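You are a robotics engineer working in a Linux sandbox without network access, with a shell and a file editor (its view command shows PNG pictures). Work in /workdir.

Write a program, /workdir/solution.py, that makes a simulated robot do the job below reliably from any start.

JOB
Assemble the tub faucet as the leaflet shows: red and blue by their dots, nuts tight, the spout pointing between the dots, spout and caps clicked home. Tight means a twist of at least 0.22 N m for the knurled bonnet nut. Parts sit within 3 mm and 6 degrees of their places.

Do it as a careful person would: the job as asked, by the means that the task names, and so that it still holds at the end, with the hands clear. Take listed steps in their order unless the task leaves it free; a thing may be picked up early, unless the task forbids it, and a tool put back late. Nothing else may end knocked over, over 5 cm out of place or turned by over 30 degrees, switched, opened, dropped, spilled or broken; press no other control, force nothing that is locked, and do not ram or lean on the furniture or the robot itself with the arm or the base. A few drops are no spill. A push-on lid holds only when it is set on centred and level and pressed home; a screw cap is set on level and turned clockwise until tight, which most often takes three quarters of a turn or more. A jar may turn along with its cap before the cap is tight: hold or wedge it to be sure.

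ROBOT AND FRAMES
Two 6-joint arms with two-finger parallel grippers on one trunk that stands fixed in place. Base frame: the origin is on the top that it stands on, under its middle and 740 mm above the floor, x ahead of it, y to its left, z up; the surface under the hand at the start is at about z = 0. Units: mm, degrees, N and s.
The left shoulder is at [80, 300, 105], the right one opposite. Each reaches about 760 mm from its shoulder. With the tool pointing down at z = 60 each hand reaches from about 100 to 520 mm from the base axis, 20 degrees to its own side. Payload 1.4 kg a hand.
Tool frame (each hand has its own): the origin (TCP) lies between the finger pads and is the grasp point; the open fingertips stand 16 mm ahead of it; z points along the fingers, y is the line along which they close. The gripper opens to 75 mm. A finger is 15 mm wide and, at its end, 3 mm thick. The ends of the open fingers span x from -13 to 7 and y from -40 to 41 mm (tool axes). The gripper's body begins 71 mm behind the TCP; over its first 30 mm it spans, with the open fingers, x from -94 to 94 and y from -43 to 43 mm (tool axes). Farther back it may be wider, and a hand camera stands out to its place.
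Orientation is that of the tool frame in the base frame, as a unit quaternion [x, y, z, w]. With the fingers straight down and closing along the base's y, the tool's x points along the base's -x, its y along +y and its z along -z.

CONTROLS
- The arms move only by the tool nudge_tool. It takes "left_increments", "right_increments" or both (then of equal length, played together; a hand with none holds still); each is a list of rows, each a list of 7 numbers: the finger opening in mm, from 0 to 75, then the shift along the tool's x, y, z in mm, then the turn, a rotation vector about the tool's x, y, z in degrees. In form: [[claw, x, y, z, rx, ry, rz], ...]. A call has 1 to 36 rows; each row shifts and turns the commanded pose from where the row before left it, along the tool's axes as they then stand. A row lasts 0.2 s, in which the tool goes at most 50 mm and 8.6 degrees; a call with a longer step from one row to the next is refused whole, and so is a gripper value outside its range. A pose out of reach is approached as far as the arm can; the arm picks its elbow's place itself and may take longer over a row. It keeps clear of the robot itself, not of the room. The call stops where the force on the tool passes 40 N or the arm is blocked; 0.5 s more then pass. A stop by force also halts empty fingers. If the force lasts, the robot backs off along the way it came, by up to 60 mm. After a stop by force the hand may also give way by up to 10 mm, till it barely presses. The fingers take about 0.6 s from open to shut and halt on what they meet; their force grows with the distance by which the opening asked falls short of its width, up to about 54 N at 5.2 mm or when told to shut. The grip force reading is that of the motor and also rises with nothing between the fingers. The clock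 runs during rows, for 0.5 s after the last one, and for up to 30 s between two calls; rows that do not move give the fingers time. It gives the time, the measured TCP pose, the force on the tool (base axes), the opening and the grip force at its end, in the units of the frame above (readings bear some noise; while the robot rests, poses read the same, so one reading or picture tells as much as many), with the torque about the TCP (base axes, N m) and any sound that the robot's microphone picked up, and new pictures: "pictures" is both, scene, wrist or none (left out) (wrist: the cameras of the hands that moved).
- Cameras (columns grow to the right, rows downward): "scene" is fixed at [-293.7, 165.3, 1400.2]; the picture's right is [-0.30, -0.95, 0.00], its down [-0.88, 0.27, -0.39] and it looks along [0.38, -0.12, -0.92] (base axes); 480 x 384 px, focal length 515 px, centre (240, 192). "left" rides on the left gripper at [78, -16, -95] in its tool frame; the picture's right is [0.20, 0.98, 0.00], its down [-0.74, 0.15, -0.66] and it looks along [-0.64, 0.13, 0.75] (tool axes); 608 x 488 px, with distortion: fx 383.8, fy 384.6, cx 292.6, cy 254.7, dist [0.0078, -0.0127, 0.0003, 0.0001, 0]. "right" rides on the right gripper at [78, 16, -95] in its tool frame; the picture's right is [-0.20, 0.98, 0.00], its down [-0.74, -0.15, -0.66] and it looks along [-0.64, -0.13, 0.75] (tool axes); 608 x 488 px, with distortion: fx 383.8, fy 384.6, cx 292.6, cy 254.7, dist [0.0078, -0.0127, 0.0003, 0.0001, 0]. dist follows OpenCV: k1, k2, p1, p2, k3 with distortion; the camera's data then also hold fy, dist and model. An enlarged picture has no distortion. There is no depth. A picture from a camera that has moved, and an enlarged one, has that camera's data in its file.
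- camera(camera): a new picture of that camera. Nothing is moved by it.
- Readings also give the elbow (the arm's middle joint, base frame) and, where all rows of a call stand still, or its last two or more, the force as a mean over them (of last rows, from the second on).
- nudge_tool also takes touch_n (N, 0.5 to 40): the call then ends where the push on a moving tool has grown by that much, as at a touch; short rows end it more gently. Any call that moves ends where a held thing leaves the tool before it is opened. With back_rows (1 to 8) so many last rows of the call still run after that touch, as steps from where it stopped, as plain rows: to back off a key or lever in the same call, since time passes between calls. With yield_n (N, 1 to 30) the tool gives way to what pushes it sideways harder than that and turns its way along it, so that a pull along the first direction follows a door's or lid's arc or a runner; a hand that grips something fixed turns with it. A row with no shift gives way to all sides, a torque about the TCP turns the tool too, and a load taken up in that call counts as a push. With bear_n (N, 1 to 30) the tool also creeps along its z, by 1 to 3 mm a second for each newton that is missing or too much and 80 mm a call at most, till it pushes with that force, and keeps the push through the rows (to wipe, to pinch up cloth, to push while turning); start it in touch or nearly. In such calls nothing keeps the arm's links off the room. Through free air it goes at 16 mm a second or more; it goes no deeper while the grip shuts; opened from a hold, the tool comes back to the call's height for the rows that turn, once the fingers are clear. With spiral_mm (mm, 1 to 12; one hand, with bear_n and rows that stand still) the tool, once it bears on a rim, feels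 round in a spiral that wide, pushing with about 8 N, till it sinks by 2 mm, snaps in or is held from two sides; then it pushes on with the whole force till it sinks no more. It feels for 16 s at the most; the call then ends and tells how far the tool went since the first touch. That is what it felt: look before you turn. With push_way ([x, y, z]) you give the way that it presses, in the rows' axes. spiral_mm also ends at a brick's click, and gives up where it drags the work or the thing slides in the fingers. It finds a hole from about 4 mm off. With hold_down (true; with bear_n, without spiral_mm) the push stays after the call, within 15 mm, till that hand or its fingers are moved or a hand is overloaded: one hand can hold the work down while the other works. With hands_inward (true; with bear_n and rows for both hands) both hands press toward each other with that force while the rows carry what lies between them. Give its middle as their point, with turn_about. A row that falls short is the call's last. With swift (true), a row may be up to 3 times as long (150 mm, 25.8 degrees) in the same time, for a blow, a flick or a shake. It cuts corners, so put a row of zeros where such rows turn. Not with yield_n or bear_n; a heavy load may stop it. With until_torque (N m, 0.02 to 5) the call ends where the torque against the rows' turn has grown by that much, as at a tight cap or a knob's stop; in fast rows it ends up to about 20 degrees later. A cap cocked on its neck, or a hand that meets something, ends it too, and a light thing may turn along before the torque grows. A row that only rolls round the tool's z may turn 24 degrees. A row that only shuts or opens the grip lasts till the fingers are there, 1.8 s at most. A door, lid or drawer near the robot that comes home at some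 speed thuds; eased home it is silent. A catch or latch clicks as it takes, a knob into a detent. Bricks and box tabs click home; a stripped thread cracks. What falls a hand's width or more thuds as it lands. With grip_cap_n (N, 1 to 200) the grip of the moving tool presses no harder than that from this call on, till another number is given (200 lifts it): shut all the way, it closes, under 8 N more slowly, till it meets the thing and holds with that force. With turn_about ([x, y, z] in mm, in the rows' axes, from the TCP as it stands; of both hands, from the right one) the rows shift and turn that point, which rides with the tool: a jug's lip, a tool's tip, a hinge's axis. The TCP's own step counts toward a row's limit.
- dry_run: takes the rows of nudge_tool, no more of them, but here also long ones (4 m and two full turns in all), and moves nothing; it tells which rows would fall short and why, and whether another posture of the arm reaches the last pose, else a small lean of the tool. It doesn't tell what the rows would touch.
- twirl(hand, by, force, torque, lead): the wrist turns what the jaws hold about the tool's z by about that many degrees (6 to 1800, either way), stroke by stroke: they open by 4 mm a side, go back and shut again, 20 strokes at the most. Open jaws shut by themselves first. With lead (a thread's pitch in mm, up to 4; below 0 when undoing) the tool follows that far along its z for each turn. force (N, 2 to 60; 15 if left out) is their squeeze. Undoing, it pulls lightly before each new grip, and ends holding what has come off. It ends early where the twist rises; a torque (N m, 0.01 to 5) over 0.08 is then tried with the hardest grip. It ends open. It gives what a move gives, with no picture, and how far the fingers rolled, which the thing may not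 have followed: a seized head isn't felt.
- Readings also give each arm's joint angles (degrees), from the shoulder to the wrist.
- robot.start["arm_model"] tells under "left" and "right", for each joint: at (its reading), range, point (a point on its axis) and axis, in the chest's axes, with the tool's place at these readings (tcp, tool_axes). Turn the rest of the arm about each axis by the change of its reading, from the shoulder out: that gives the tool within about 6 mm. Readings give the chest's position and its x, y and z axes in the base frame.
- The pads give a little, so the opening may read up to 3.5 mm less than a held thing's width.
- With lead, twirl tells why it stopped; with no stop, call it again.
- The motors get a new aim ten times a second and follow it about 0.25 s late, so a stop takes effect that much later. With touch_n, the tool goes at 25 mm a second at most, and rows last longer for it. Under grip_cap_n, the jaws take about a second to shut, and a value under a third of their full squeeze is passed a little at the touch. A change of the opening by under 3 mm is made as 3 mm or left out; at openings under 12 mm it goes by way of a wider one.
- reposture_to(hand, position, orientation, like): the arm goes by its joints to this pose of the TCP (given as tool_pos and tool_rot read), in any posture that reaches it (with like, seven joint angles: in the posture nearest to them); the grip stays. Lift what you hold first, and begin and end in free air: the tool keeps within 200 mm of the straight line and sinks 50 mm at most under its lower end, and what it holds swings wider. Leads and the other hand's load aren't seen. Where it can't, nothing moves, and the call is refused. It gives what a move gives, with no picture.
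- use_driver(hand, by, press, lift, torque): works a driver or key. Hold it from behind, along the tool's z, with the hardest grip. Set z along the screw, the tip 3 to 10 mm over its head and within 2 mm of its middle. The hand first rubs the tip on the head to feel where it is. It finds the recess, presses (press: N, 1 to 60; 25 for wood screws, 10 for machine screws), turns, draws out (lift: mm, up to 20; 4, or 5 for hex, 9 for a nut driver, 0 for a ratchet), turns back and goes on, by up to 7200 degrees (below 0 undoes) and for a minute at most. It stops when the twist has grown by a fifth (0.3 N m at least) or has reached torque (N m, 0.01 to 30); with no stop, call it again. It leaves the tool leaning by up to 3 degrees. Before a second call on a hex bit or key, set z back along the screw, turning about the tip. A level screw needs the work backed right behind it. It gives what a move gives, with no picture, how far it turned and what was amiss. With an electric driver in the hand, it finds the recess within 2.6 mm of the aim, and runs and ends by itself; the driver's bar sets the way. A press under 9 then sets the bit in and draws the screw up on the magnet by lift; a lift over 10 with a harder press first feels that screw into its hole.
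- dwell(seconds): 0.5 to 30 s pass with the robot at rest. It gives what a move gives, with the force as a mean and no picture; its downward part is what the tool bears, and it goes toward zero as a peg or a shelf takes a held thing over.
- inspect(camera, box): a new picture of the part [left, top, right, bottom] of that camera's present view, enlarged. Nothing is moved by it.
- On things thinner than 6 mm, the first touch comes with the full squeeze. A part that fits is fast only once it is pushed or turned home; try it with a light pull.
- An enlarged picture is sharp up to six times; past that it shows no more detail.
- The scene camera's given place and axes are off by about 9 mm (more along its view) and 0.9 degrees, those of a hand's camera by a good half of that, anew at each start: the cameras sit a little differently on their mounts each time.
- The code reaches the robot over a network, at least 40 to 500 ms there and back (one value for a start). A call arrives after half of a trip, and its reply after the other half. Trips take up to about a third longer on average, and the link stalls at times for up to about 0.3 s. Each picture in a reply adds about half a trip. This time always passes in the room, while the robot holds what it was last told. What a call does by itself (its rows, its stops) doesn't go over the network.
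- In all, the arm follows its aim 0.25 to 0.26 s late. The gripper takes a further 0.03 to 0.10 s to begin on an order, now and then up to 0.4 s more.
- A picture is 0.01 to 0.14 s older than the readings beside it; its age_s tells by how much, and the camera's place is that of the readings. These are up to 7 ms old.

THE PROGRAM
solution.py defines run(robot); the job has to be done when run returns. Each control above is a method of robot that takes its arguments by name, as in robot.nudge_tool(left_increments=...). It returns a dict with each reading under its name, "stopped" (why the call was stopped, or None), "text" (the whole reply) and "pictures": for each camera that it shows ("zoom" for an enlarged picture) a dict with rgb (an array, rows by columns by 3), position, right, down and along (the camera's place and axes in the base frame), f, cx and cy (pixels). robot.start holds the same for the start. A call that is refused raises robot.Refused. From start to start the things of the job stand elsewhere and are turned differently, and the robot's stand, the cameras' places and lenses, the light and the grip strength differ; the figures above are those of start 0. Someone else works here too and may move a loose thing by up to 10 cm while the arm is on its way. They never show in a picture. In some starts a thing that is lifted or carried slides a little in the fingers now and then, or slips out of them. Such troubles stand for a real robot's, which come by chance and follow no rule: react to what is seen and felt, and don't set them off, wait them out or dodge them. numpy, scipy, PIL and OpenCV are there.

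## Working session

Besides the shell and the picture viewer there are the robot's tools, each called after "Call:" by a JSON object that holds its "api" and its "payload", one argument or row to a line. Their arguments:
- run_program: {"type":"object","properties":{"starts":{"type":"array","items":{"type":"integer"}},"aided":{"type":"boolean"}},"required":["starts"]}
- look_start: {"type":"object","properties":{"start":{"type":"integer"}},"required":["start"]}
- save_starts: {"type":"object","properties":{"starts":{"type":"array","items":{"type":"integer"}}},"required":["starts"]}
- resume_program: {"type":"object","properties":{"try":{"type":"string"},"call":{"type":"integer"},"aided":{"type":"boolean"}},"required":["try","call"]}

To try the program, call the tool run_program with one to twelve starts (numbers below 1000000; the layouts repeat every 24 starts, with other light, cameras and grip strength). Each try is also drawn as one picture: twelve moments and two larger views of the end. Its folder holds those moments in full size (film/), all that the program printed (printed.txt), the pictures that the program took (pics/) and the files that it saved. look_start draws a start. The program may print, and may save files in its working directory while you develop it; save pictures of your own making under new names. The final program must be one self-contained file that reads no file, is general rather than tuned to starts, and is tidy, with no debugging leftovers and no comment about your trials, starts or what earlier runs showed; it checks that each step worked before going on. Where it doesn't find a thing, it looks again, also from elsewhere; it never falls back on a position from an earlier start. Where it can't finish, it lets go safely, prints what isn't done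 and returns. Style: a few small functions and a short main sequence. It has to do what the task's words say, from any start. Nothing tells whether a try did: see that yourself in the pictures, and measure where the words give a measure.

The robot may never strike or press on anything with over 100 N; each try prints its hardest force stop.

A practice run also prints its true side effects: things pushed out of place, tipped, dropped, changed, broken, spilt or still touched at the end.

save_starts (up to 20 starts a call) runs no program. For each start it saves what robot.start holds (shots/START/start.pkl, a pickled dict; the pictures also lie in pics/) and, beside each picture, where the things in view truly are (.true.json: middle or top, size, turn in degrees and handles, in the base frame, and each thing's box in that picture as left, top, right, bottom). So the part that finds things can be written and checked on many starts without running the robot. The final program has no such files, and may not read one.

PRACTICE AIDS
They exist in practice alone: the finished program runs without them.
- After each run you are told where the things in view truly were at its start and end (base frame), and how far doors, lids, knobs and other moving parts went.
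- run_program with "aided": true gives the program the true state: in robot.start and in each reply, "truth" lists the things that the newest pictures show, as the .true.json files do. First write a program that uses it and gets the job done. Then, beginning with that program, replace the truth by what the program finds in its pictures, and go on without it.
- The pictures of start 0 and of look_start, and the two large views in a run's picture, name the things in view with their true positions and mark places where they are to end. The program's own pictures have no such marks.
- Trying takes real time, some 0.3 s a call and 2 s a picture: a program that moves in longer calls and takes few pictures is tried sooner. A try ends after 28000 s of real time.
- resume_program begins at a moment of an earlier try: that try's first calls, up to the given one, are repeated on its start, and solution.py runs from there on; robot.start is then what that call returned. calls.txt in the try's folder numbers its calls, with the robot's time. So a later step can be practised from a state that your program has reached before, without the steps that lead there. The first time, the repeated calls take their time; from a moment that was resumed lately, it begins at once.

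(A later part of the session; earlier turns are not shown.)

```bash
cd /workdir; ls runs; cat runs/*5_start0/printed.txt
```

```text
002_start1
004_start0
005_start0
zero rows
0.8 [ 399.  -292.4  125.4] [ 1.03  0.   -0.34] [0.7, 25.1, 0.0, 73.8, 81.1, 89.0, 1.0] [-0.4, -0.1, 0.3] None
1.8 [ 399.  -292.4  125.4] [ 1.03  0.   -0.34] [0.7, 25.1, 0.0, 73.8, 81.1, 89.0, 1.0] [-0.3, 0.0, 0.8] None
2.7 [ 399.  -292.4  125.4] [ 1.03  0.   -0.34] [0.7, 25.1, 0.0, 73.8, 81.1, 89.0, 1.0] [0.1, -0.4, 0.0] None
time: 2.7
left_tool_pos: [400.6, 290.8, 118.9]
left_tool_rot: [-0.003, 1.0, -0.012, 0.003]
left_wrist_force: [0.7, 1.5, -0.1]
left_mean force: [0.09, -0.11, -0.21]
left_wrist_torque: [-0.02, -0.04, 0.06]
left_width: 75.0
left_finger_force: 0.0
left_joint angles: [0.8, 24.9, 0.0, 75.4, 79.3, 88.6, 1.1]
left_elbow: [191.0, 297.9, 344.1]
right_tool_pos: [399.0, -292.4, 125.4]
right_tool_rot: [0.003, 1.0, 0.009, 0.0]
right_wrist_force: [0.1, -0.4, 0.0]
right_mean force: [0.06, 0.15, -0.31]
right_wrist_torque: [0.0, -0.01, 0.0]
right_width: 75.0
right_finger_force: 0.0
right_joint angles: [0.7, 25.1, 0.0, 73.8, 81.1, 89.0, 1.0]
right_elbow: [192.0, -298.0, 344.0]
right joints allow a turn about the tool's z of: [120.0, -120.0]
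chest position: [0.1, 0.0, 105.0]
chest axes: [[1.0, 0.0, 0.0], [0.0, 1.0, 0.0], [0.0, 0.0, 1.0]]
up 50
3.8 [ 400.2 -292.9  152.1] [ 1.03 -1.03 -0.34] [0.6, 25.1, 0.0, 67.4, 86.3, 89.0, 1.0] [-1.5, 0.9, -1.5] None
4.8 [ 399.2 -292.7  152. ] [ 1.03 -0.8  -0.34] [0.6, 25.1, 0.0, 67.4, 86.6, 89.0, 1.0] [-0.9, 0.4, -1.4] None
5.7 [ 399.2 -292.7  152. ] [ 1.03 -0.8  -0.34] [0.6, 25.1, 0.0, 67.4, 86.6, 89.0, 1.0] [-2.0, 0.4, -0.7] None
steps 0 1
6.7 [ 399.2 -292.7  152. ] [ 1.03 -0.92 -0.34] [0.6, 25.1, 0.0, 67.4, 86.6, 89.0, 1.0] [0.0, 0.7, 0.6] None
7.6 [ 399.3 -292.8  152. ] [ 1.03 -0.92 -0.34] [0.6, 25.1, 0.0, 67.5, 86.5, 89.0, 1.0] [2.0, -0.1, 1.3] None
8.5 [ 398.8 -292.6  151.6] [ 1.03 -0.8  -0.23] [0.6, 25.0, 0.0, 67.6, 86.5, 89.0, 1.0] [2.0, 0.5, 1.7] None
9.4 [ 395.7 -293.1  148.9] [ 1.03  0.   -0.46] [0.6, 25.0, 0.0, 68.5, 86.5, 89.0, 1.0] [2.6, -0.3, 2.0] None
10.4 [ 393.7 -292.9  147.1] [ 1.03  0.46 -0.34] [0.6, 24.9, 0.0, 69.1, 86.4, 89.0, 1.0] [3.8, 0.5, 1.9] None
11.3 [ 391.9 -292.4  147.8] [ 1.03  0.46 -0.34] [0.7, 24.4, 0.0, 69.7, 86.4, 89.0, 1.0] [3.9, -0.1, 1.0] None
steps 0 -1
12.2 [ 391.6 -292.5  147.7] [ 1.03  0.57 -0.34] [0.7, 24.4, 0.0, 69.7, 86.5, 89.0, 1.0] [1.8, 0.2, 0.4] None
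13.2 [ 391.6 -292.8  147.7] [ 0.92  0.57 -0.34] [0.6, 24.5, 0.0, 69.7, 86.5, 89.0, 1.0] [-0.8, -0.1, 0.0] None
14.1 [ 391.9 -293.1  148.6] [ 0.92  0.46 -0.34] [0.6, 24.5, 0.0, 69.5, 86.6, 89.0, 1.0] [-2.6, 0.0, -1.6] None
15.0 [ 393.6 -292.8  150.3] [ 1.03  0.   -0.34] [0.6, 24.5, 0.0, 68.9, 86.6, 89.0, 1.0] [-2.7, 0.6, -1.6] None
16.0 [ 396.7 -292.9  153.9] [ 1.03 -0.92 -0.23] [0.6, 24.6, 0.0, 67.8, 86.7, 89.0, 1.0] [-3.3, 0.3, -3.3] None
16.9 [ 397.6 -292.8  154.8] [ 1.03 -1.15 -0.34] [0.6, 24.6, 0.0, 67.6, 86.7, 89.0, 1.0] [-3.5, 0.6, -1.5] None
steps 1 1
17.9 [ 397.4 -292.2  154.7] [ 1.03 -1.15 -0.11] [0.7, 24.6, 0.0, 67.6, 86.7, 89.0, 1.0] [-3.4, 0.9, -1.0] None
18.8 [ 397.4 -291.4  154.9] [ 1.03 -1.15 -0.11] [0.8, 24.6, 0.0, 67.6, 86.7, 89.0, 1.0] [-3.2, -0.8, -1.8] None
19.7 [ 397.5 -291.1  154.8] [ 1.03 -1.15 -0.11] [0.9, 24.6, 0.0, 67.6, 86.7, 89.0, 1.0] [-1.4, -0.1, -1.4] None
20.6 [ 397.6 -289.2  154.7] [ 1.03 -1.15  0.  ] [1.2, 24.6, 0.0, 67.6, 86.7, 89.0, 1.1] [-3.1, 0.4, -2.3] None
21.6 [ 397.5 -287.9  154.7] [ 1.03 -1.15  0.  ] [1.4, 24.6, 0.0, 67.6, 86.7, 89.0, 1.4] [-2.3, -0.2, -1.5] None
22.5 [ 397.6 -286.1  154.8] [ 1.03 -1.15  0.  ] [1.7, 24.6, 0.0, 67.6, 86.7, 89.0, 1.7] [-2.3, 0.1, -1.2] None
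steps 1 -1
23.4 [ 397.6 -286.   154.8] [ 1.03 -1.15 -0.11] [1.7, 24.6, 0.0, 67.6, 86.7, 89.0, 1.7] [-3.7, -0.9, -2.3] None
24.4 [ 397.4 -286.6  155. ] [ 1.03 -1.15 -0.11] [1.6, 24.6, 0.0, 67.5, 86.8, 89.0, 1.7] [-2.7, 0.0, -1.4] None
25.3 [ 397.5 -287.3  154.9] [ 0.92 -1.15 -0.34] [1.4, 24.6, 0.0, 67.5, 86.7, 89.0, 1.7] [-2.9, 0.5, -1.4] None
26.2 [ 397.5 -287.8  154.8] [ 0.92 -1.15 -0.34] [1.4, 24.6, 0.0, 67.5, 86.7, 89.0, 1.7] [-3.3, 0.2, -2.7] None
27.2 [ 397.6 -288.3  155.1] [ 1.03 -1.26 -0.46] [1.3, 24.6, 0.0, 67.4, 86.7, 89.0, 1.7] [-3.8, 1.1, -3.3] None
28.1 [ 398.5 -290.6  155.9] [ 1.03 -1.37 -0.69] [0.9, 24.6, 0.0, 67.2, 86.8, 89.0, 1.6] [-3.9, -0.6, -1.5] None
steps 2 1
29.0 [ 398.8 -290.6  155.8] [ 1.03 -1.37 -0.57] [0.9, 24.6, 0.0, 67.3, 86.7, 89.0, 1.5] [-2.6, 0.1, -0.9] None
29.9 [ 398.9 -290.6  155.8] [ 1.03 -1.49 -0.57] [0.9, 24.6, 0.0, 67.3, 86.6, 89.0, 1.5] [-0.8, -0.2, -1.7] None
30.9 [ 399.  -290.6  155.7] [ 1.03 -1.49 -0.57] [0.9, 24.6, 0.0, 67.3, 86.6, 89.0, 1.5] [-0.4, 0.7, 1.2] None
31.8 [ 399.  -290.6  155.6] [ 1.03 -1.49 -0.57] [0.9, 24.6, 0.0, 67.3, 86.6, 89.0, 1.5] [0.3, 0.0, 1.7] None
32.7 [ 396.9 -290.6  153.5] [ 1.03 -0.92 -0.57] [0.9, 24.6, 0.0, 68.0, 86.5, 89.0, 1.5] [1.0, 0.0, 0.7] None
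33.6 [ 396.8 -290.6  151.2] [ 1.03 -0.8  -0.57] [0.9, 24.6, 0.0, 68.5, 86.2, 89.0, 1.6] [0.9, 0.6, 1.0] None
steps 2 -1
34.6 [ 396.9 -290.6  151.2] [ 1.03 -0.8  -0.57] [0.9, 24.5, 0.0, 68.5, 86.1, 89.0, 1.6] [0.9, 0.8, 0.3] None
35.5 [ 396.9 -290.6  151.3] [ 1.03 -0.8  -0.57] [0.9, 24.5, 0.0, 68.5, 86.2, 89.0, 1.6] [0.2, 0.7, 1.8] None
36.4 [ 396.8 -290.6  151.3] [ 1.03 -0.8  -0.57] [0.9, 24.6, 0.0, 68.5, 86.2, 89.0, 1.6] [-0.7, -0.6, -0.4] None
37.4 [ 396.7 -290.6  151.4] [ 1.03 -0.69 -0.57] [0.9, 24.6, 0.0, 68.4, 86.2, 89.0, 1.6] [-2.3, 0.8, -1.1] None
38.3 [ 396.9 -290.7  151.9] [ 1.03 -0.8  -0.57] [0.9, 24.6, 0.0, 68.3, 86.3, 89.0, 1.5] [-3.6, 0.4, -1.4] None
39.2 [ 397.8 -290.8  154.4] [ 1.03 -1.15 -0.57] [0.9, 24.6, 0.0, 67.6, 86.6, 89.0, 1.5] [-3.3, 0.7, -2.6] None
right hand would fall short: row 1 (row 1: joint 4 at its end (1 is at the shoulder); short by 196.0 mm and 0.0 degrees; no clear posture reaches the last pose from here; it does with the tool turned by [0.0, -30.0, 0.0] degrees about the base axes)
dict_keys(['stopped', 'text', 'right hand would fall short', 'pictures'])
```

```bash
cd /workdir; ls runs/005_start0; cat > tmp/k.py <<'E'
import pickle, numpy as np
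from scipy.spatial.transform import Rotation as Ro
np.set_printoptions(precision=2,suppress=True,linewidth=150)
for s in [0,1,8,20,23]:
    d=pickle.load(open(f'shots/{s}/start.pkl','rb'))
    for h in('left','right'):
        m=d['arm_model'][h]
        P=np.array(m['point']);A=np.array(m['axis']);q=np.radians(m['at'])
        tcp=np.array(m['tcp']);R=np.array(m['tool_axes']).T
        # undo to zero
        for i in range(6,-1,-1):
            if i==2: continue
            r=Ro.from_rotvec(-q[i]*A[i]/np.linalg.norm(A[i])).as_matrix()
            for j in range(i+1,7):
                P[j]=P[i]+r@(P[j]-P[i]);A[j]=r@A[j]
            tcp=P[i]+r@(tcp-P[i]);R=r@R
        if s==0: print(h,P,A,R,sep='\n')
        print(s,h,tcp,m['at'],d[h+'_tool_pos'],d[h+'_tool_rot'],d['chest position'])
E
python3 tmp/k.py; python3 - <<'E'
import json
for s in range(24):
    import pickle
    d=pickle.load(open(f'/workdir/shots/{s}/start.pkl','rb'))
    print(s,d['left_tool_pos'],d['right_tool_pos'],[round(d['pictures'][h][k],1) for h in('left','right') for k in('f','cx','cy')],d['pictures']['left']['dist'][:2],d['pictures']['left']['rgb'].shape)
E
```

```text
calls.txt
film
film.png
log.pkl
pics
printed.txt
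solution.py
left
[[ 60.   300.   -40.9 ]
 [ 80.   299.94   0.  ]
 [ 80.   299.94   0.  ]
 [ 79.98 300.01 264.01]
 [ 19.97 300.02 509.04]
 [-19.49 300.01 582.98]
 [ 20.01 264.63 583.01]]
[[ 0.  0. -1.]
 [ 0.  1.  0.]
 [ 0.  0.  0.]
 [ 0.  1.  0.]
 [ 0.  1.  0.]
 [-1.  0.  0.]
 [ 0.  1.  0.]]
[[ 1.  0. -0.]
 [-0. -0. -1.]
 [-0.  1. -0.]]
0 left [ 63.93 133.63 582.93] [0.7, 24.94, 0.0, 75.39, 79.33, 88.68, 1.1] [400.5, 291.2, 118.9] [-0.003, 1.0, -0.011, 0.003] [0.1, 0.0, 105.0]
right
[[  60.   -300.    -40.9 ]
 [  80.   -299.93    0.  ]
 [  80.   -299.93    0.  ]
 [  79.97 -300.02  264.04]
 [  20.   -300.01  509.03]
 [ -19.5  -299.96  583.03]
 [  19.99 -264.76  583.04]]
[[ 0.  0.  1.]
 [ 0.  1.  0.]
 [ 0.  0.  0.]
 [ 0.  1.  0.]
 [ 0.  1.  0.]
 [ 1. -0. -0.]
 [-0.  1. -0.]]
[[ 1.  0. -0.]
 [ 0. -0.  1.]
 [ 0. -1. -0.]]
0 right [  63.97 -133.73  583.02] [0.66, 25.06, 0.0, 73.85, 81.09, 89.07, 0.98] [398.9, -292.7, 125.4] [0.003, 1.0, 0.008, 0.0] [0.1, 0.0, 105.0]
1 left [ 63.92 133.65 582.96] [0.61, 24.78, 0.0, 76.55, 78.74, 88.72, 1.17] [398.3, 291.9, 115.3] [-0.005, 1.0, -0.011, -0.001] [-0.0, 0.1, 105.0]
1 right [  63.91 -133.83  583.06] [0.72, 25.61, 0.0, 73.88, 80.82, 88.72, 0.94] [400.3, -291.1, 122.0] [0.002, 1.0, 0.011, -0.003] [-0.0, 0.1, 105.0]
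8 left [ 63.97 133.65 582.95] [0.72, 24.79, 0.0, 76.61, 78.69, 89.04, 0.99] [398.4, 292.1, 114.9] [-0.003, 1.0, -0.009, -0.001] [-0.0, -0.1, 104.9]
8 right [  63.9  -133.73  583.16] [0.58, 25.52, 0.0, 74.04, 81.08, 88.77, 0.92] [398.6, -292.4, 122.1] [0.003, 1.0, 0.01, -0.006] [-0.0, -0.1, 104.9]
20 left [ 64.   133.72 583.07] [0.56, 24.92, 0.0, 76.17, 78.92, 88.8, 1.05] [399.0, 292.3, 116.1] [-0.004, 1.0, -0.011, 0.0] [0.1, 0.0, 105.2]
20 right [  63.98 -133.67  583.05] [-62.46, 22.8, 0.0, 79.14, 78.26, 90.15, -61.32] [188.4, -630.6, 116.3] [0.01, 1.0, 0.001, -0.002] [0.1, 0.0, 105.2]
23 left [ 63.94 133.75 582.93] [-52.55, 3.68, 0.0, 103.4, 74.13, 90.39, -51.74] [187.4, 525.3, 114.6] [-0.007, 1.0, -0.006, -0.01] [0.0, -0.1, 104.9]
23 right [  63.95 -133.59  582.91] [0.55, 25.65, 0.0, 73.89, 80.85, 89.14, 0.92] [400.2, -293.5, 121.7] [0.003, 1.0, 0.008, -0.004] [0.0, -0.1, 104.9]
0 [400.5, 291.2, 118.9] [398.9, -292.7, 125.4] [383.8, 292.6, 254.7, 383.8, 292.6, 254.7] [ 0.0078 -0.0127] (488, 608, 3)
1 [398.3, 291.9, 115.3] [400.3, -291.1, 122.0] [383.8, 292.6, 254.7, 383.8, 292.6, 254.7] [ 0.0078 -0.0127] (488, 608, 3)
2 [397.4, 293.3, 117.2] [398.1, -292.7, 123.6] [383.8, 292.6, 254.7, 383.8, 292.6, 254.7] [ 0.0078 -0.0127] (488, 608, 3)
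3 [388.7, 219.2, 120.6] [400.3, -292.1, 122.4] [383.8, 292.6, 254.7, 383.8, 292.6, 254.7] [ 0.0078 -0.0127] (488, 608, 3)
4 [398.6, 292.1, 120.4] [397.8, -292.9, 126.3] [383.8, 292.6, 254.7, 383.8, 292.6, 254.7] [ 0.0078 -0.0127] (488, 608, 3)
5 [400.0, 291.7, 113.5] [399.0, -292.9, 121.7] [383.8, 292.6, 254.7, 383.8, 292.6, 254.7] [ 0.0078 -0.0127] (488, 608, 3)
6 [399.6, 292.4, 114.7] [397.9, -292.5, 121.8] [383.8, 292.6, 254.7, 383.8, 292.6, 254.7] [ 0.0078 -0.0127] (488, 608, 3)
7 [399.2, 291.7, 115.4] [398.5, -292.4, 122.4] [383.8, 292.6, 254.7, 383.8, 292.6, 254.7] [ 0.0078 -0.0127] (488, 608, 3)
8 [398.4, 292.1, 114.9] [398.6, -292.4, 122.1] [383.8, 292.6, 254.7, 383.8, 292.6, 254.7] [ 0.0078 -0.0127] (488, 608, 3)
9 [399.8, 292.2, 119.1] [399.3, -291.3, 125.0] [383.8, 292.6, 254.7, 383.8, 292.6, 254.7] [ 0.0078 -0.0127] (488, 608, 3)
10 [399.7, 290.8, 115.2] [400.0, -292.3, 121.1] [383.8, 292.6, 254.7, 383.8, 292.6, 254.7] [ 0.0078 -0.0127] (488, 608, 3)
11 [388.4, 219.5, 127.9] [400.0, -292.5, 126.9] [383.8, 292.6, 254.7, 383.8, 292.6, 254.7] [ 0.0078 -0.0127] (488, 608, 3)
12 [400.1, 292.4, 118.0] [399.1, -293.0, 123.7] [383.8, 292.6, 254.7, 383.8, 292.6, 254.7] [ 0.0078 -0.0127] (488, 608, 3)
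13 [399.1, 292.0, 115.4] [398.9, -291.2, 122.1] [383.8, 292.6, 254.7, 383.8, 292.6, 254.7] [ 0.0078 -0.0127] (488, 608, 3)
14 [399.7, 292.6, 115.2] [399.9, -292.6, 122.6] [383.8, 292.6, 254.7, 383.8, 292.6, 254.7] [ 0.0078 -0.0127] (488, 608, 3)
15 [398.0, 291.9, 115.0] [400.6, -292.3, 122.2] [383.8, 292.6, 254.7, 383.8, 292.6, 254.7] [ 0.0078 -0.0127] (488, 608, 3)
16 [399.8, 291.8, 114.6] [399.5, -291.7, 121.7] [383.8, 292.6, 254.7, 383.8, 292.6, 254.7] [ 0.0078 -0.0127] (488, 608, 3)
17 [300.1, 242.2, 123.3] [400.0, -291.1, 117.2] [383.8, 292.6, 254.7, 383.8, 292.6, 254.7] [ 0.0078 -0.0127] (488, 608, 3)
18 [401.5, 292.0, 135.6] [399.7, -292.5, 121.5] [383.8, 292.6, 254.7, 383.8, 292.6, 254.7] [ 0.0078 -0.0127] (488, 608, 3)
19 [399.7, 292.4, 113.0] [399.4, -292.1, 121.6] [383.8, 292.6, 254.7, 383.8, 292.6, 254.7] [ 0.0078 -0.0127] (488, 608, 3)
20 [399.0, 292.3, 116.1] [188.4, -630.6, 116.3] [383.8, 292.6, 254.7, 383.8, 292.6, 254.7] [ 0.0078 -0.0127] (488, 608, 3)
21 [399.7, 292.4, 124.8] [397.8, -293.6, 127.9] [383.8, 292.6, 254.7, 383.8, 292.6, 254.7] [ 0.0078 -0.0127] (488, 608, 3)
22 [398.2, 292.4, 111.2] [399.0, -291.5, 121.8] [383.8, 292.6, 254.7, 383.8, 292.6, 254.7] [ 0.0078 -0.0127] (488, 608, 3)
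23 [187.4, 525.3, 114.6] [400.2, -293.5, 121.7] [383.8, 292.6, 254.7, 383.8, 292.6, 254.7] [ 0.0078 -0.0127] (488, 608, 3)
```

```bash
cd /workdir; cat > lib0.py <<'E'
import pickle, time, numpy as np
from scipy.spatial.transform import Rotation as Ro
np.set_printoptions(precision=2,suppress=True,linewidth=170)
BASE={'left':np.array([60.,300,0]),'right':np.array([60.,-300,0])}
LO=np.array([-148,-88,2,-88,-88,-118.]);HI=np.array([148,118,175,88,88,118.])
def rot(ax,d):
    c,s=np.cos(np.radians(d)),np.sin(np.radians(d))
    return np.array({'x':[[1,0,0],[0,c,-s],[0,s,c]],'y':[[c,0,s],[0,1,0],[-s,0,c]],'z':[[c,-s,0],[s,c,0],[0,0,1]]}[ax])
CH=[('z',(20,0,105)),('y',(0,0,264)),('y',(-60,0,245)),('y',(0,0,74)),('x',(0,0,0)),('z',(44,0,166.3))]
def fk(h,a,jac=False):
    p=BASE[h].copy();R=np.eye(3);P=[];A=[]
    for (ax,t),d in zip(CH,a):
        P.append(p);A.append(R[:,'xyz'.index(ax)])
        R=R@rot(ax,d);p=p+R@np.array(t,float)
    if jac: return np.vstack([np.cross(A,p-np.array(P)).T,np.array(A).T])
    return p,R
def ik(h,p,R):
    W=p-R@[44,0,166.3]-BASE[h]
    a1=np.degrees(np.arctan2(W[1],W[0]));M=rot('z',-a1)@R
    a5=-np.arcsin(M[1,2]);th=np.arctan2(M[0,2],M[2,2])%(2*np.pi);a6=np.arctan2(M[1,0],M[1,1])
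    dx=np.hypot(W[0],W[1])-20-74*np.sin(th);dz=W[2]-105-74*np.cos(th)
    L1,L2=264,np.hypot(60,245);c=(dx*dx+dz*dz-L1*L1-L2*L2)/(2*L1*L2)
    if abs(c)>1: return None
    e=np.arccos(c);a2=np.arctan2(dx,dz)-np.arctan2(L2*np.sin(e),L1+L2*np.cos(e));a3=e+np.arctan2(60,245)
    return np.r_[a1,np.degrees([a2,a3,th-a2-a3,a5,a6])]
def ok(a,m=2): return a is not None and (a>LO+m).all() and (a<HI-m).all()
def pose(r,h): return np.array(r[h+'_tool_pos'],float), Ro.from_quat(r[h+'_tool_rot']).as_matrix()
def step(P0,P1):
    return list(P0[1].T@(P1[0]-P0[0]))+list(Ro.from_matrix(P0[1].T@P1[1]).as_rotvec(degrees=True))
class Arm:
    def __init__(s,robot,h):
        s.robot=robot;s.h=h;s.r=robot.start;s.w=75.;s.cmd=s.q();s.log=[]
    def q(s): return ik(s.h,*pose(s.r,s.h))
    def play(s,qs,**k):
        for i in range(0,len(qs),36):
            rows=[];c=s.cmd
            for a in qs[i:i+36]:
                rows.append([float(x) for x in [s.w]+step(fk(s.h,c),fk(s.h,a))]);c=a
            s.r=s.robot.nudge_tool(**{s.h+'_increments':rows},**(k if i+36>=len(qs) else {}));s.cmd=np.array(c)
            s.log.append((s.cmd.copy(),s.r))
            if s.r['stopped']: print('STOP',s.r['stopped'])
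        return s.r
    def goto(s,a,hold=0,**k):
        n=1
        while True:
            qs=[s.cmd+(a-s.cmd)*(i+1)/n for i in range(n)]
            P=[fk(s.h,x) for x in [s.cmd]+qs];st=np.array([step(x,y) for x,y in zip(P,P[1:])])
            if np.linalg.norm(st[:,:3],axis=1).max()<45 and np.linalg.norm(st[:,3:],axis=1).max()<8.3: break
            n+=1
        return s.play(qs+[a]*hold,**k)
    def absolute(s,a):
        p,R=fk(s.h,a)
        s.r=s.robot.reposture_to(hand=s.h,position=p.tolist(),orientation=Ro.from_matrix(R).as_quat().tolist());s.cmd=np.array(a,float)
        s.log.append((s.cmd.copy(),s.r))
E
cat > solution.py <<'E'
import sys; sys.path.insert(0,'/workdir')
from lib0 import *
def run(robot):
    t0=time.time()
    A=Arm(robot,'right')
    a0=np.array([10,20,70,70,0,0.])
    A.absolute(a0); print(A.r['text']); print('abs',A.q()-a0)
    for j in range(6):
        out=[]
        for d in list(np.arange(0.4,2.5,0.4))+list(np.arange(2.0,-2.5,-0.4))+list(np.arange(-2.0,0.1,0.4)):
            a=a0.copy();a[j]+=d
            A.play([a]); out.append((d,(A.q()-a0)[j]))
        print(j,' '.join(f'{d:.1f}:{e:.2f}' for d,e in out))
    print(time.time()-t0,A.r['time'])
    rng=np.random.default_rng(0)
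    for k in range(4):
        for amp,n in((0,1),(1.5,6),(1.5,12),(1.5,24)):
            A.goto(a0+rng.uniform(-5,5,6));A.goto(a0)
            A.play([a0+amp*(1-i/n)*(-1)**i*np.array([1,1,1,1,1,1]) for i in range(n)]+[a0])
            print(amp,n,A.q()-a0,pose(A.r,'right')[0]-fk('right',a0)[0])
    print(time.time()-t0,A.r['time'])
    A.goto(a0+3); print(A.q()-A.cmd)
    for i in range(3):
        A.r=robot.dwell(seconds=5); print(A.q()-A.cmd,A.r['right_mean force'])
    pickle.dump(A.log,open('log.pkl','wb'))
E
```

```text
(no output)
```

Call:
{"api": "run_program", "payload": {
  "starts": [0]
}}

```text
start 0: the program crashed; ended at 145 s after 154 calls; force stops 0; side effects: none; picture: runs/006_start0/film.png
truly, at the start (base frame, mm): faucet deck plate middle [257.0, 2.0, 43.0], turned 2.0 degrees; valve cartridge middle [159.0, 250.0, 41.0], turned -99.0 degrees; valve cover middle [493.0, -266.0, 21.0], turned -47.0 degrees; crystal knob middle [188.0, 118.0, 18.0], turned -105.0 degrees; valve cartridge middle [109.0, 396.0, 41.0], turned -115.0 degrees; valve cover middle [182.0, -271.0, 21.0], turned -51.0 degrees; crystal knob middle [148.0, -399.0, 18.0], turned 170.0 degrees; spout flange middle [319.0, -392.0, 6.0], turned 33.0 degrees; knurled bonnet nut middle [254.0, -97.0, 11.0], turned -15.0 degrees; index cap middle [302.0, -273.0, 7.0], turned -76.0 degrees; knurled bonnet nut middle [414.0, -236.0, 11.0], turned -105.0 degrees; index cap middle [342.0, -148.0, 7.0], turned -90.0 degrees; arched spout middle [410.0, 451.0, 80.0], turned -96.0 degrees; diverter button middle [241.0, 425.0, 9.0], turned -63.0 degrees; spout holder middle [410.0, 451.0, 44.0], turned -96.0 degrees; leaflet middle [619.0, 69.0, 133.0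], turned -98.0 degrees
truly, at the end (base frame, mm): faucet deck plate middle [257.0, 2.0, 43.0], turned 2.0 degrees; valve cartridge middle [159.0, 250.0, 41.0], turned -99.0 degrees; valve cover middle [493.0, -266.0, 21.0], turned -47.0 degrees; crystal knob middle [188.0, 118.0, 18.0], turned -105.0 degrees; valve cartridge middle [109.0, 396.0, 41.0], turned -115.0 degrees; valve cover middle [182.0, -271.0, 21.0], turned -51.0 degrees; crystal knob middle [148.0, -399.0, 18.0], turned 170.0 degrees; knurled bonnet nut middle [254.0, -97.0, 11.0], turned -15.0 degrees; index cap middle [302.0, -273.0, 7.0], turned -76.0 degrees; knurled bonnet nut middle [414.0, -236.0, 11.0], turned -105.0 degrees; index cap middle [342.0, -148.0, 7.0], turned -90.0 degrees; arched spout middle [410.0, 451.0, 80.0], turned -96.0 degrees; diverter button middle [241.0, 425.0, 9.0], turned -63.0 degrees; spout holder middle [410.0, 451.0, 44.0], turned -96.0 degrees; leaflet middle [619.0, 69.0, 133.0], turned -98.0 degrees
6:1.00 2.0:1.43 2.4:2.02 2.0:1.98 1.6:1.77 1.2:1.70 0.8:1.34 0.4:0.95 0.0:0.66 -0.4:0.18 -0.8:-0.30 -1.2:-0.74 -1.6:-1.15 -2.0:-1.60 -2.4:-2.04 -2.0:-1.98 -1.6:-1.82 -1.2:-1.73 -0.8:-1.36 -0.4:-0.87 -0.0:-0.55
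1 0.4:1.01 0.8:1.02 1.2:1.06 1.6:1.08 2.0:1.22 2.4:1.22 2.0:1.20 1.6:1.08 1.2:1.13 0.8:1.03 0.4:0.98 0.0:0.90 -0.4:0.88 -0.8:0.95 -1.2:0.94 -1.6:0.19 -2.0:-0.51 -2.4:-0.62 -2.0:-0.98 -1.6:-0.99 -1.2:-0.99 -0.8:-1.02 -0.4:-1.02 -0.0:-0.90
2 0.4:0.59 0.8:0.57 1.2:0.57 1.6:0.60 2.0:1.15 2.4:1.48 2.0:1.46 1.6:1.43 1.2:1.42 0.8:1.33 0.4:1.30 0.0:0.83 -0.4:0.38 -0.8:0.09 -1.2:-0.29 -1.6:-0.33 -2.0:-0.78 -2.4:-1.36 -2.0:-1.37 -1.6:-1.33 -1.2:-1.30 -0.8:-1.23 -0.4:-0.45 -0.0:-0.66
3 0.4:0.62 0.8:0.47 1.2:0.59 1.6:0.59 2.0:0.86 2.4:1.01 2.0:1.20 1.6:0.98 1.2:1.19 0.8:1.04 0.4:0.95 0.0:0.72 -0.4:0.67 -0.8:0.46 -1.2:-0.18 -1.6:-0.45 -2.0:-1.35 -2.4:-1.34 -2.0:-1.59 -1.6:-1.66 -1.2:-1.66 -0.8:-1.67 -0.4:-1.66 -0.0:-1.52
4 0.4:-0.47 0.8:0.00 1.2:0.19 1.6:0.81 2.0:0.79 2.4:1.26 2.0:1.39 1.6:1.27 1.2:1.28 0.8:1.01 0.4:1.04 0.0:0.79 -0.4:0.46 -0.8:0.20 -1.2:-0.13 -1.6:-0.48 -2.0:-0.93 -2.4:-1.42 -2.0:-1.56 -1.6:-1.42 -1.2:-1.42 -0.8:-1.31 -0.4:-1.32 -0.0:-0.83
5 0.4:0.49 0.8:0.49 1.2:0.58 1.6:0.73 2.0:0.93 2.4:1.66 2.0:1.75 1.6:1.60 1.2:1.62 0.8:1.60 0.4:1.39 0.0:1.10 -0.4:0.77 -0.8:0.00 -1.2:-0.26 -1.6:-0.47 -2.0:-0.84 -2.4:-1.21 -2.0:-1.44 -1.6:-1.35 -1.2:-1.34 -0.8:-1.23 -0.4:-1.23 -0.0:-0.98
141.2551543712616 135.3
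0 1 [ 0.52 -0.78 -0.49 -1.5   0.62  0.68] [6.28 3.51 8.88]
1.5 6 [ 0.25  0.28  0.43  0.73  0.5  -0.06] [-4.12 -0.49 -4.42]
Traceback (most recent call last):
  File "solution.py", line 19, in run
    A.play([a0+amp*(1-i/n)*(-1)**i*np.array([1,1,1,1,1,1]) for i in range(n)]+[a0])
    ~~~~~~^^^^^^^^^^^^^^^^^^^^^^^^^^^^^^^^^^^^^^^^^^^^^^^^^^^^^^^^^^^^^^^^^^^^^^^^^
  File "/workdir/lib0.py", line 39, in play
    s.r=s.robot.nudge_tool(**{s.h+'_increments':rows},**(k if i+36>=len(qs) else {}));s.cmd=np.array(c)
        ~~~~~~~~~~~~~~~~~~^^^^^^^^^^^^^^^^^^^^^^^^^^^^^^^^^^^^^^^^^^^^^^^^^^^^^^^^^^^
Refused: row 2 steps farther than a row can; nothing moved
```

```bash
cd /workdir; head -30 runs/006_start0/printed.txt | cut -c1-330
```

```text
time: 1.0
left_tool_pos: [400.6, 290.9, 118.9]
left_tool_rot: [-0.003, 1.0, -0.012, 0.003]
left_wrist_force: [0.6, 0.2, -0.3]
left_wrist_torque: [0.01, 0.01, -0.01]
left_width: 75.0
left_finger_force: 0.2
left_joint angles: [0.7, 24.9, 0.0, 75.4, 79.3, 88.6, 1.1]
left_elbow: [191.0, 297.9, 344.1]
right_tool_pos: [439.9, -229.9, 158.5]
right_tool_rot: [-0.083, 0.987, 0.019, 0.137]
right_wrist_force: [-0.4, 0.4, 0.6]
right_wrist_torque: [0.01, -0.01, 0.0]
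right_width: 75.0
right_finger_force: 0.1
right_joint angles: [10.1, 21.2, 0.0, 71.1, 71.8, 89.3, 0.6]
right_elbow: [174.0, -280.1, 351.1]
chest position: [0.1, 0.0, 105.0]
chest axes: [[1.0, 0.0, 0.0], [0.0, 1.0, 0.0], [0.0, 0.0, 1.0]]
abs [ 0.08  1.27  0.91  1.93 -0.72  0.57]
0 0.4:0.30 0.8:0.42 1.2:0.92 1.6:1.00 2.0:1.43 2.4:2.02 2.0:1.98 1.6:1.77 1.2:1.70 0.8:1.34 0.4:0.95 0.0:0.66 -0.4:0.18 -0.8:-0.30 -1.2:-0.74 -1.6:-1.15 -2.0:-1.60 -2.4:-2.04 -2.0:-1.98 -1.6:-1.82 -1.2:-1.73 -0.8:-1.36 -0.4:-0.87 -0.0:-0.55
1 0.4:1.01 0.8:1.02 1.2:1.06 1.6:1.08 2.0:1.22 2.4:1.22 2.0:1.20 1.6:1.08 1.2:1.13 0.8:1.03 0.4:0.98 0.0:0.90 -0.4:0.88 -0.8:0.95 -1.2:0.94 -1.6:0.19 -2.0:-0.51 -2.4:-0.62 -2.0:-0.98 -1.6:-0.99 -1.2:-0.99 -0.8:-1.02 -0.4:-1.02 -0.0:-0.90
2 0.4:0.59 0.8:0.57 1.2:0.57 1.6:0.60 2.0:1.15 2.4:1.48 2.0:1.46 1.6:1.43 1.2:1.42 0.8:1.33 0.4:1.30 0.0:0.83 -0.4:0.38 -0.8:0.09 -1.2:-0.29 -1.6:-0.33 -2.0:-0.78 -2.4:-1.36 -2.0:-1.37 -1.6:-1.33 -1.2:-1.30 -0.8:-1.23 -0.4:-0.45 -0.0:-0.66
3 0.4:0.62 0.8:0.47 1.2:0.59 1.6:0.59 2.0:0.86 2.4:1.01 2.0:1.20 1.6:0.98 1.2:1.19 0.8:1.04 0.4:0.95 0.0:0.72 -0.4:0.67 -0.8:0.46 -1.2:-0.18 -1.6:-0.45 -2.0:-1.35 -2.4:-1.34 -2.0:-1.59 -1.6:-1.66 -1.2:-1.66 -0.8:-1.67 -0.4:-1.66 -0.0:-1.52
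4 0.4:-0.47 0.8:0.00 1.2:0.19 1.6:0.81 2.0:0.79 2.4:1.26 2.0:1.39 1.6:1.27 1.2:1.28 0.8:1.01 0.4:1.04 0.0:0.79 -0.4:0.46 -0.8:0.20 -1.2:-0.13 -1.6:-0.48 -2.0:-0.93 -2.4:-1.42 -2.0:-1.56 -1.6:-1.42 -1.2:-1.42 -0.8:-1.31 -0.4:-1.32 -0.0:-0.83
5 0.4:0.49 0.8:0.49 1.2:0.58 1.6:0.73 2.0:0.93 2.4:1.66 2.0:1.75 1.6:1.60 1.2:1.62 0.8:1.60 0.4:1.39 0.0:1.10 -0.4:0.77 -0.8:0.00 -1.2:-0.26 -1.6:-0.47 -2.0:-0.84 -2.4:-1.21 -2.0:-1.44 -1.6:-1.35 -1.2:-1.34 -0.8:-1.23 -0.4:-1.23 -0.0:-0.98
141.2551543712616 135.3
0 1 [ 0.52 -0.78 -0.49 -1.5   0.62  0.68] [6.28 3.51 8.88]
1.5 6 [ 0.25  0.28  0.43  0.73  0.5  -0.06] [-4.12 -0.49 -4.42]
Traceback (most recent call last):
```

```bash
cd /workdir; cat >> lib0.py <<'E'
def mount(h):
    s=1 if h=='left' else -1
    M=np.array([[0.20*s,0.98,0],[-0.74,0.15*s,-0.66],[-0.64,0.13*s,0.75]]).T
    u,_,v=np.linalg.svd(M)
    return np.array([78,-16*s,-95.]),u@v
def cam(h,a):
    p,R=fk(h,a);t,M=mount(h)
    return p+R@t,R@M
def proj(C,P):
    x=(np.asarray(P,float)-C[0])@C[1]
    return x[...,:2]/x[...,2:]*384+[292.6,254.7],x[...,2]
GP=np.array([[0,40,16],[0,-40,16],[94,0,-95],[-94,43,-71],[-94,-43,-71],[0,43,-71],[0,-43,-71]],float)
def gpts(h,a):
    p,R=fk(h,a);return p+GP@R.T
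E
cat > solution.py <<'E'
import sys,os; sys.path.insert(0,'/workdir')
from lib0 import *
def run(robot):
    t0=time.time()
    pl=[t for t in robot.start['truth'] if 'plate' in t['name']][0]
    c=np.array(pl['centre']);Rz=rot('z',pl['yaw'])
    K=c+np.array([[-125,-45,0],[125,-45,0],[-125,30,0],[125,30,0]])@Rz.T
    rng=np.random.default_rng(1)
    out=[]
    for h in('right','left'):
        A=Arm(robot,h); A.w=0.
        home=np.array([0,-10,70,70,0,0.]); A.goto(home); A.absolute(home)
        V=[]
        while len(V)<16:
            a=rng.uniform([-90,-40,40,0,-60,-112],[90,50,140,84,60,112])
            g=gpts(h,a)
            if g[:,2].min()<150 or g[:,0].max()>480 or g[:,0].min()<130 or abs(g[:,1]).max()>500 or (g[:,1]*np.sign(BASE[h][1])).min()<-100: continue
            uv,z=proj(cam(h,a),K)
            if z.min()<100 or uv.min()<15 or uv[:,0].max()>590 or uv[:,1].max()>330: continue
            d=cam(h,a)[0]-c
            if d[2]/np.linalg.norm(d)<0.6: continue
            V.append(a)
        while V:
            i=np.argmin([abs(v-A.cmd).max() for v in V]);a=V.pop(i)
            if min(gpts(h,A.cmd+(a-A.cmd)*f)[:,2].min() for f in np.linspace(0,1,10))<130: A.goto(home)
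            t=time.time();ts=A.r['time']
            r=A.goto(a,hold=2,pictures='wrist');out.append((h,a,r))
            print(h,a,A.q()-a,round(time.time()-t,1),round(r['time']-ts,1))
        A.goto(home)
    t=time.time();robot.dwell(seconds=10);print('dwell',time.time()-t)
    t=time.time();robot.camera(camera='left');print('cam',time.time()-t)
    t=time.time();robot.inspect(camera='left',box=[200,150,400,310]);print('insp',time.time()-t)
    print(t0,time.time())
    pickle.dump((robot.start['truth'],out),open('views.pkl','wb'))
E
```

```text
(no output)
```

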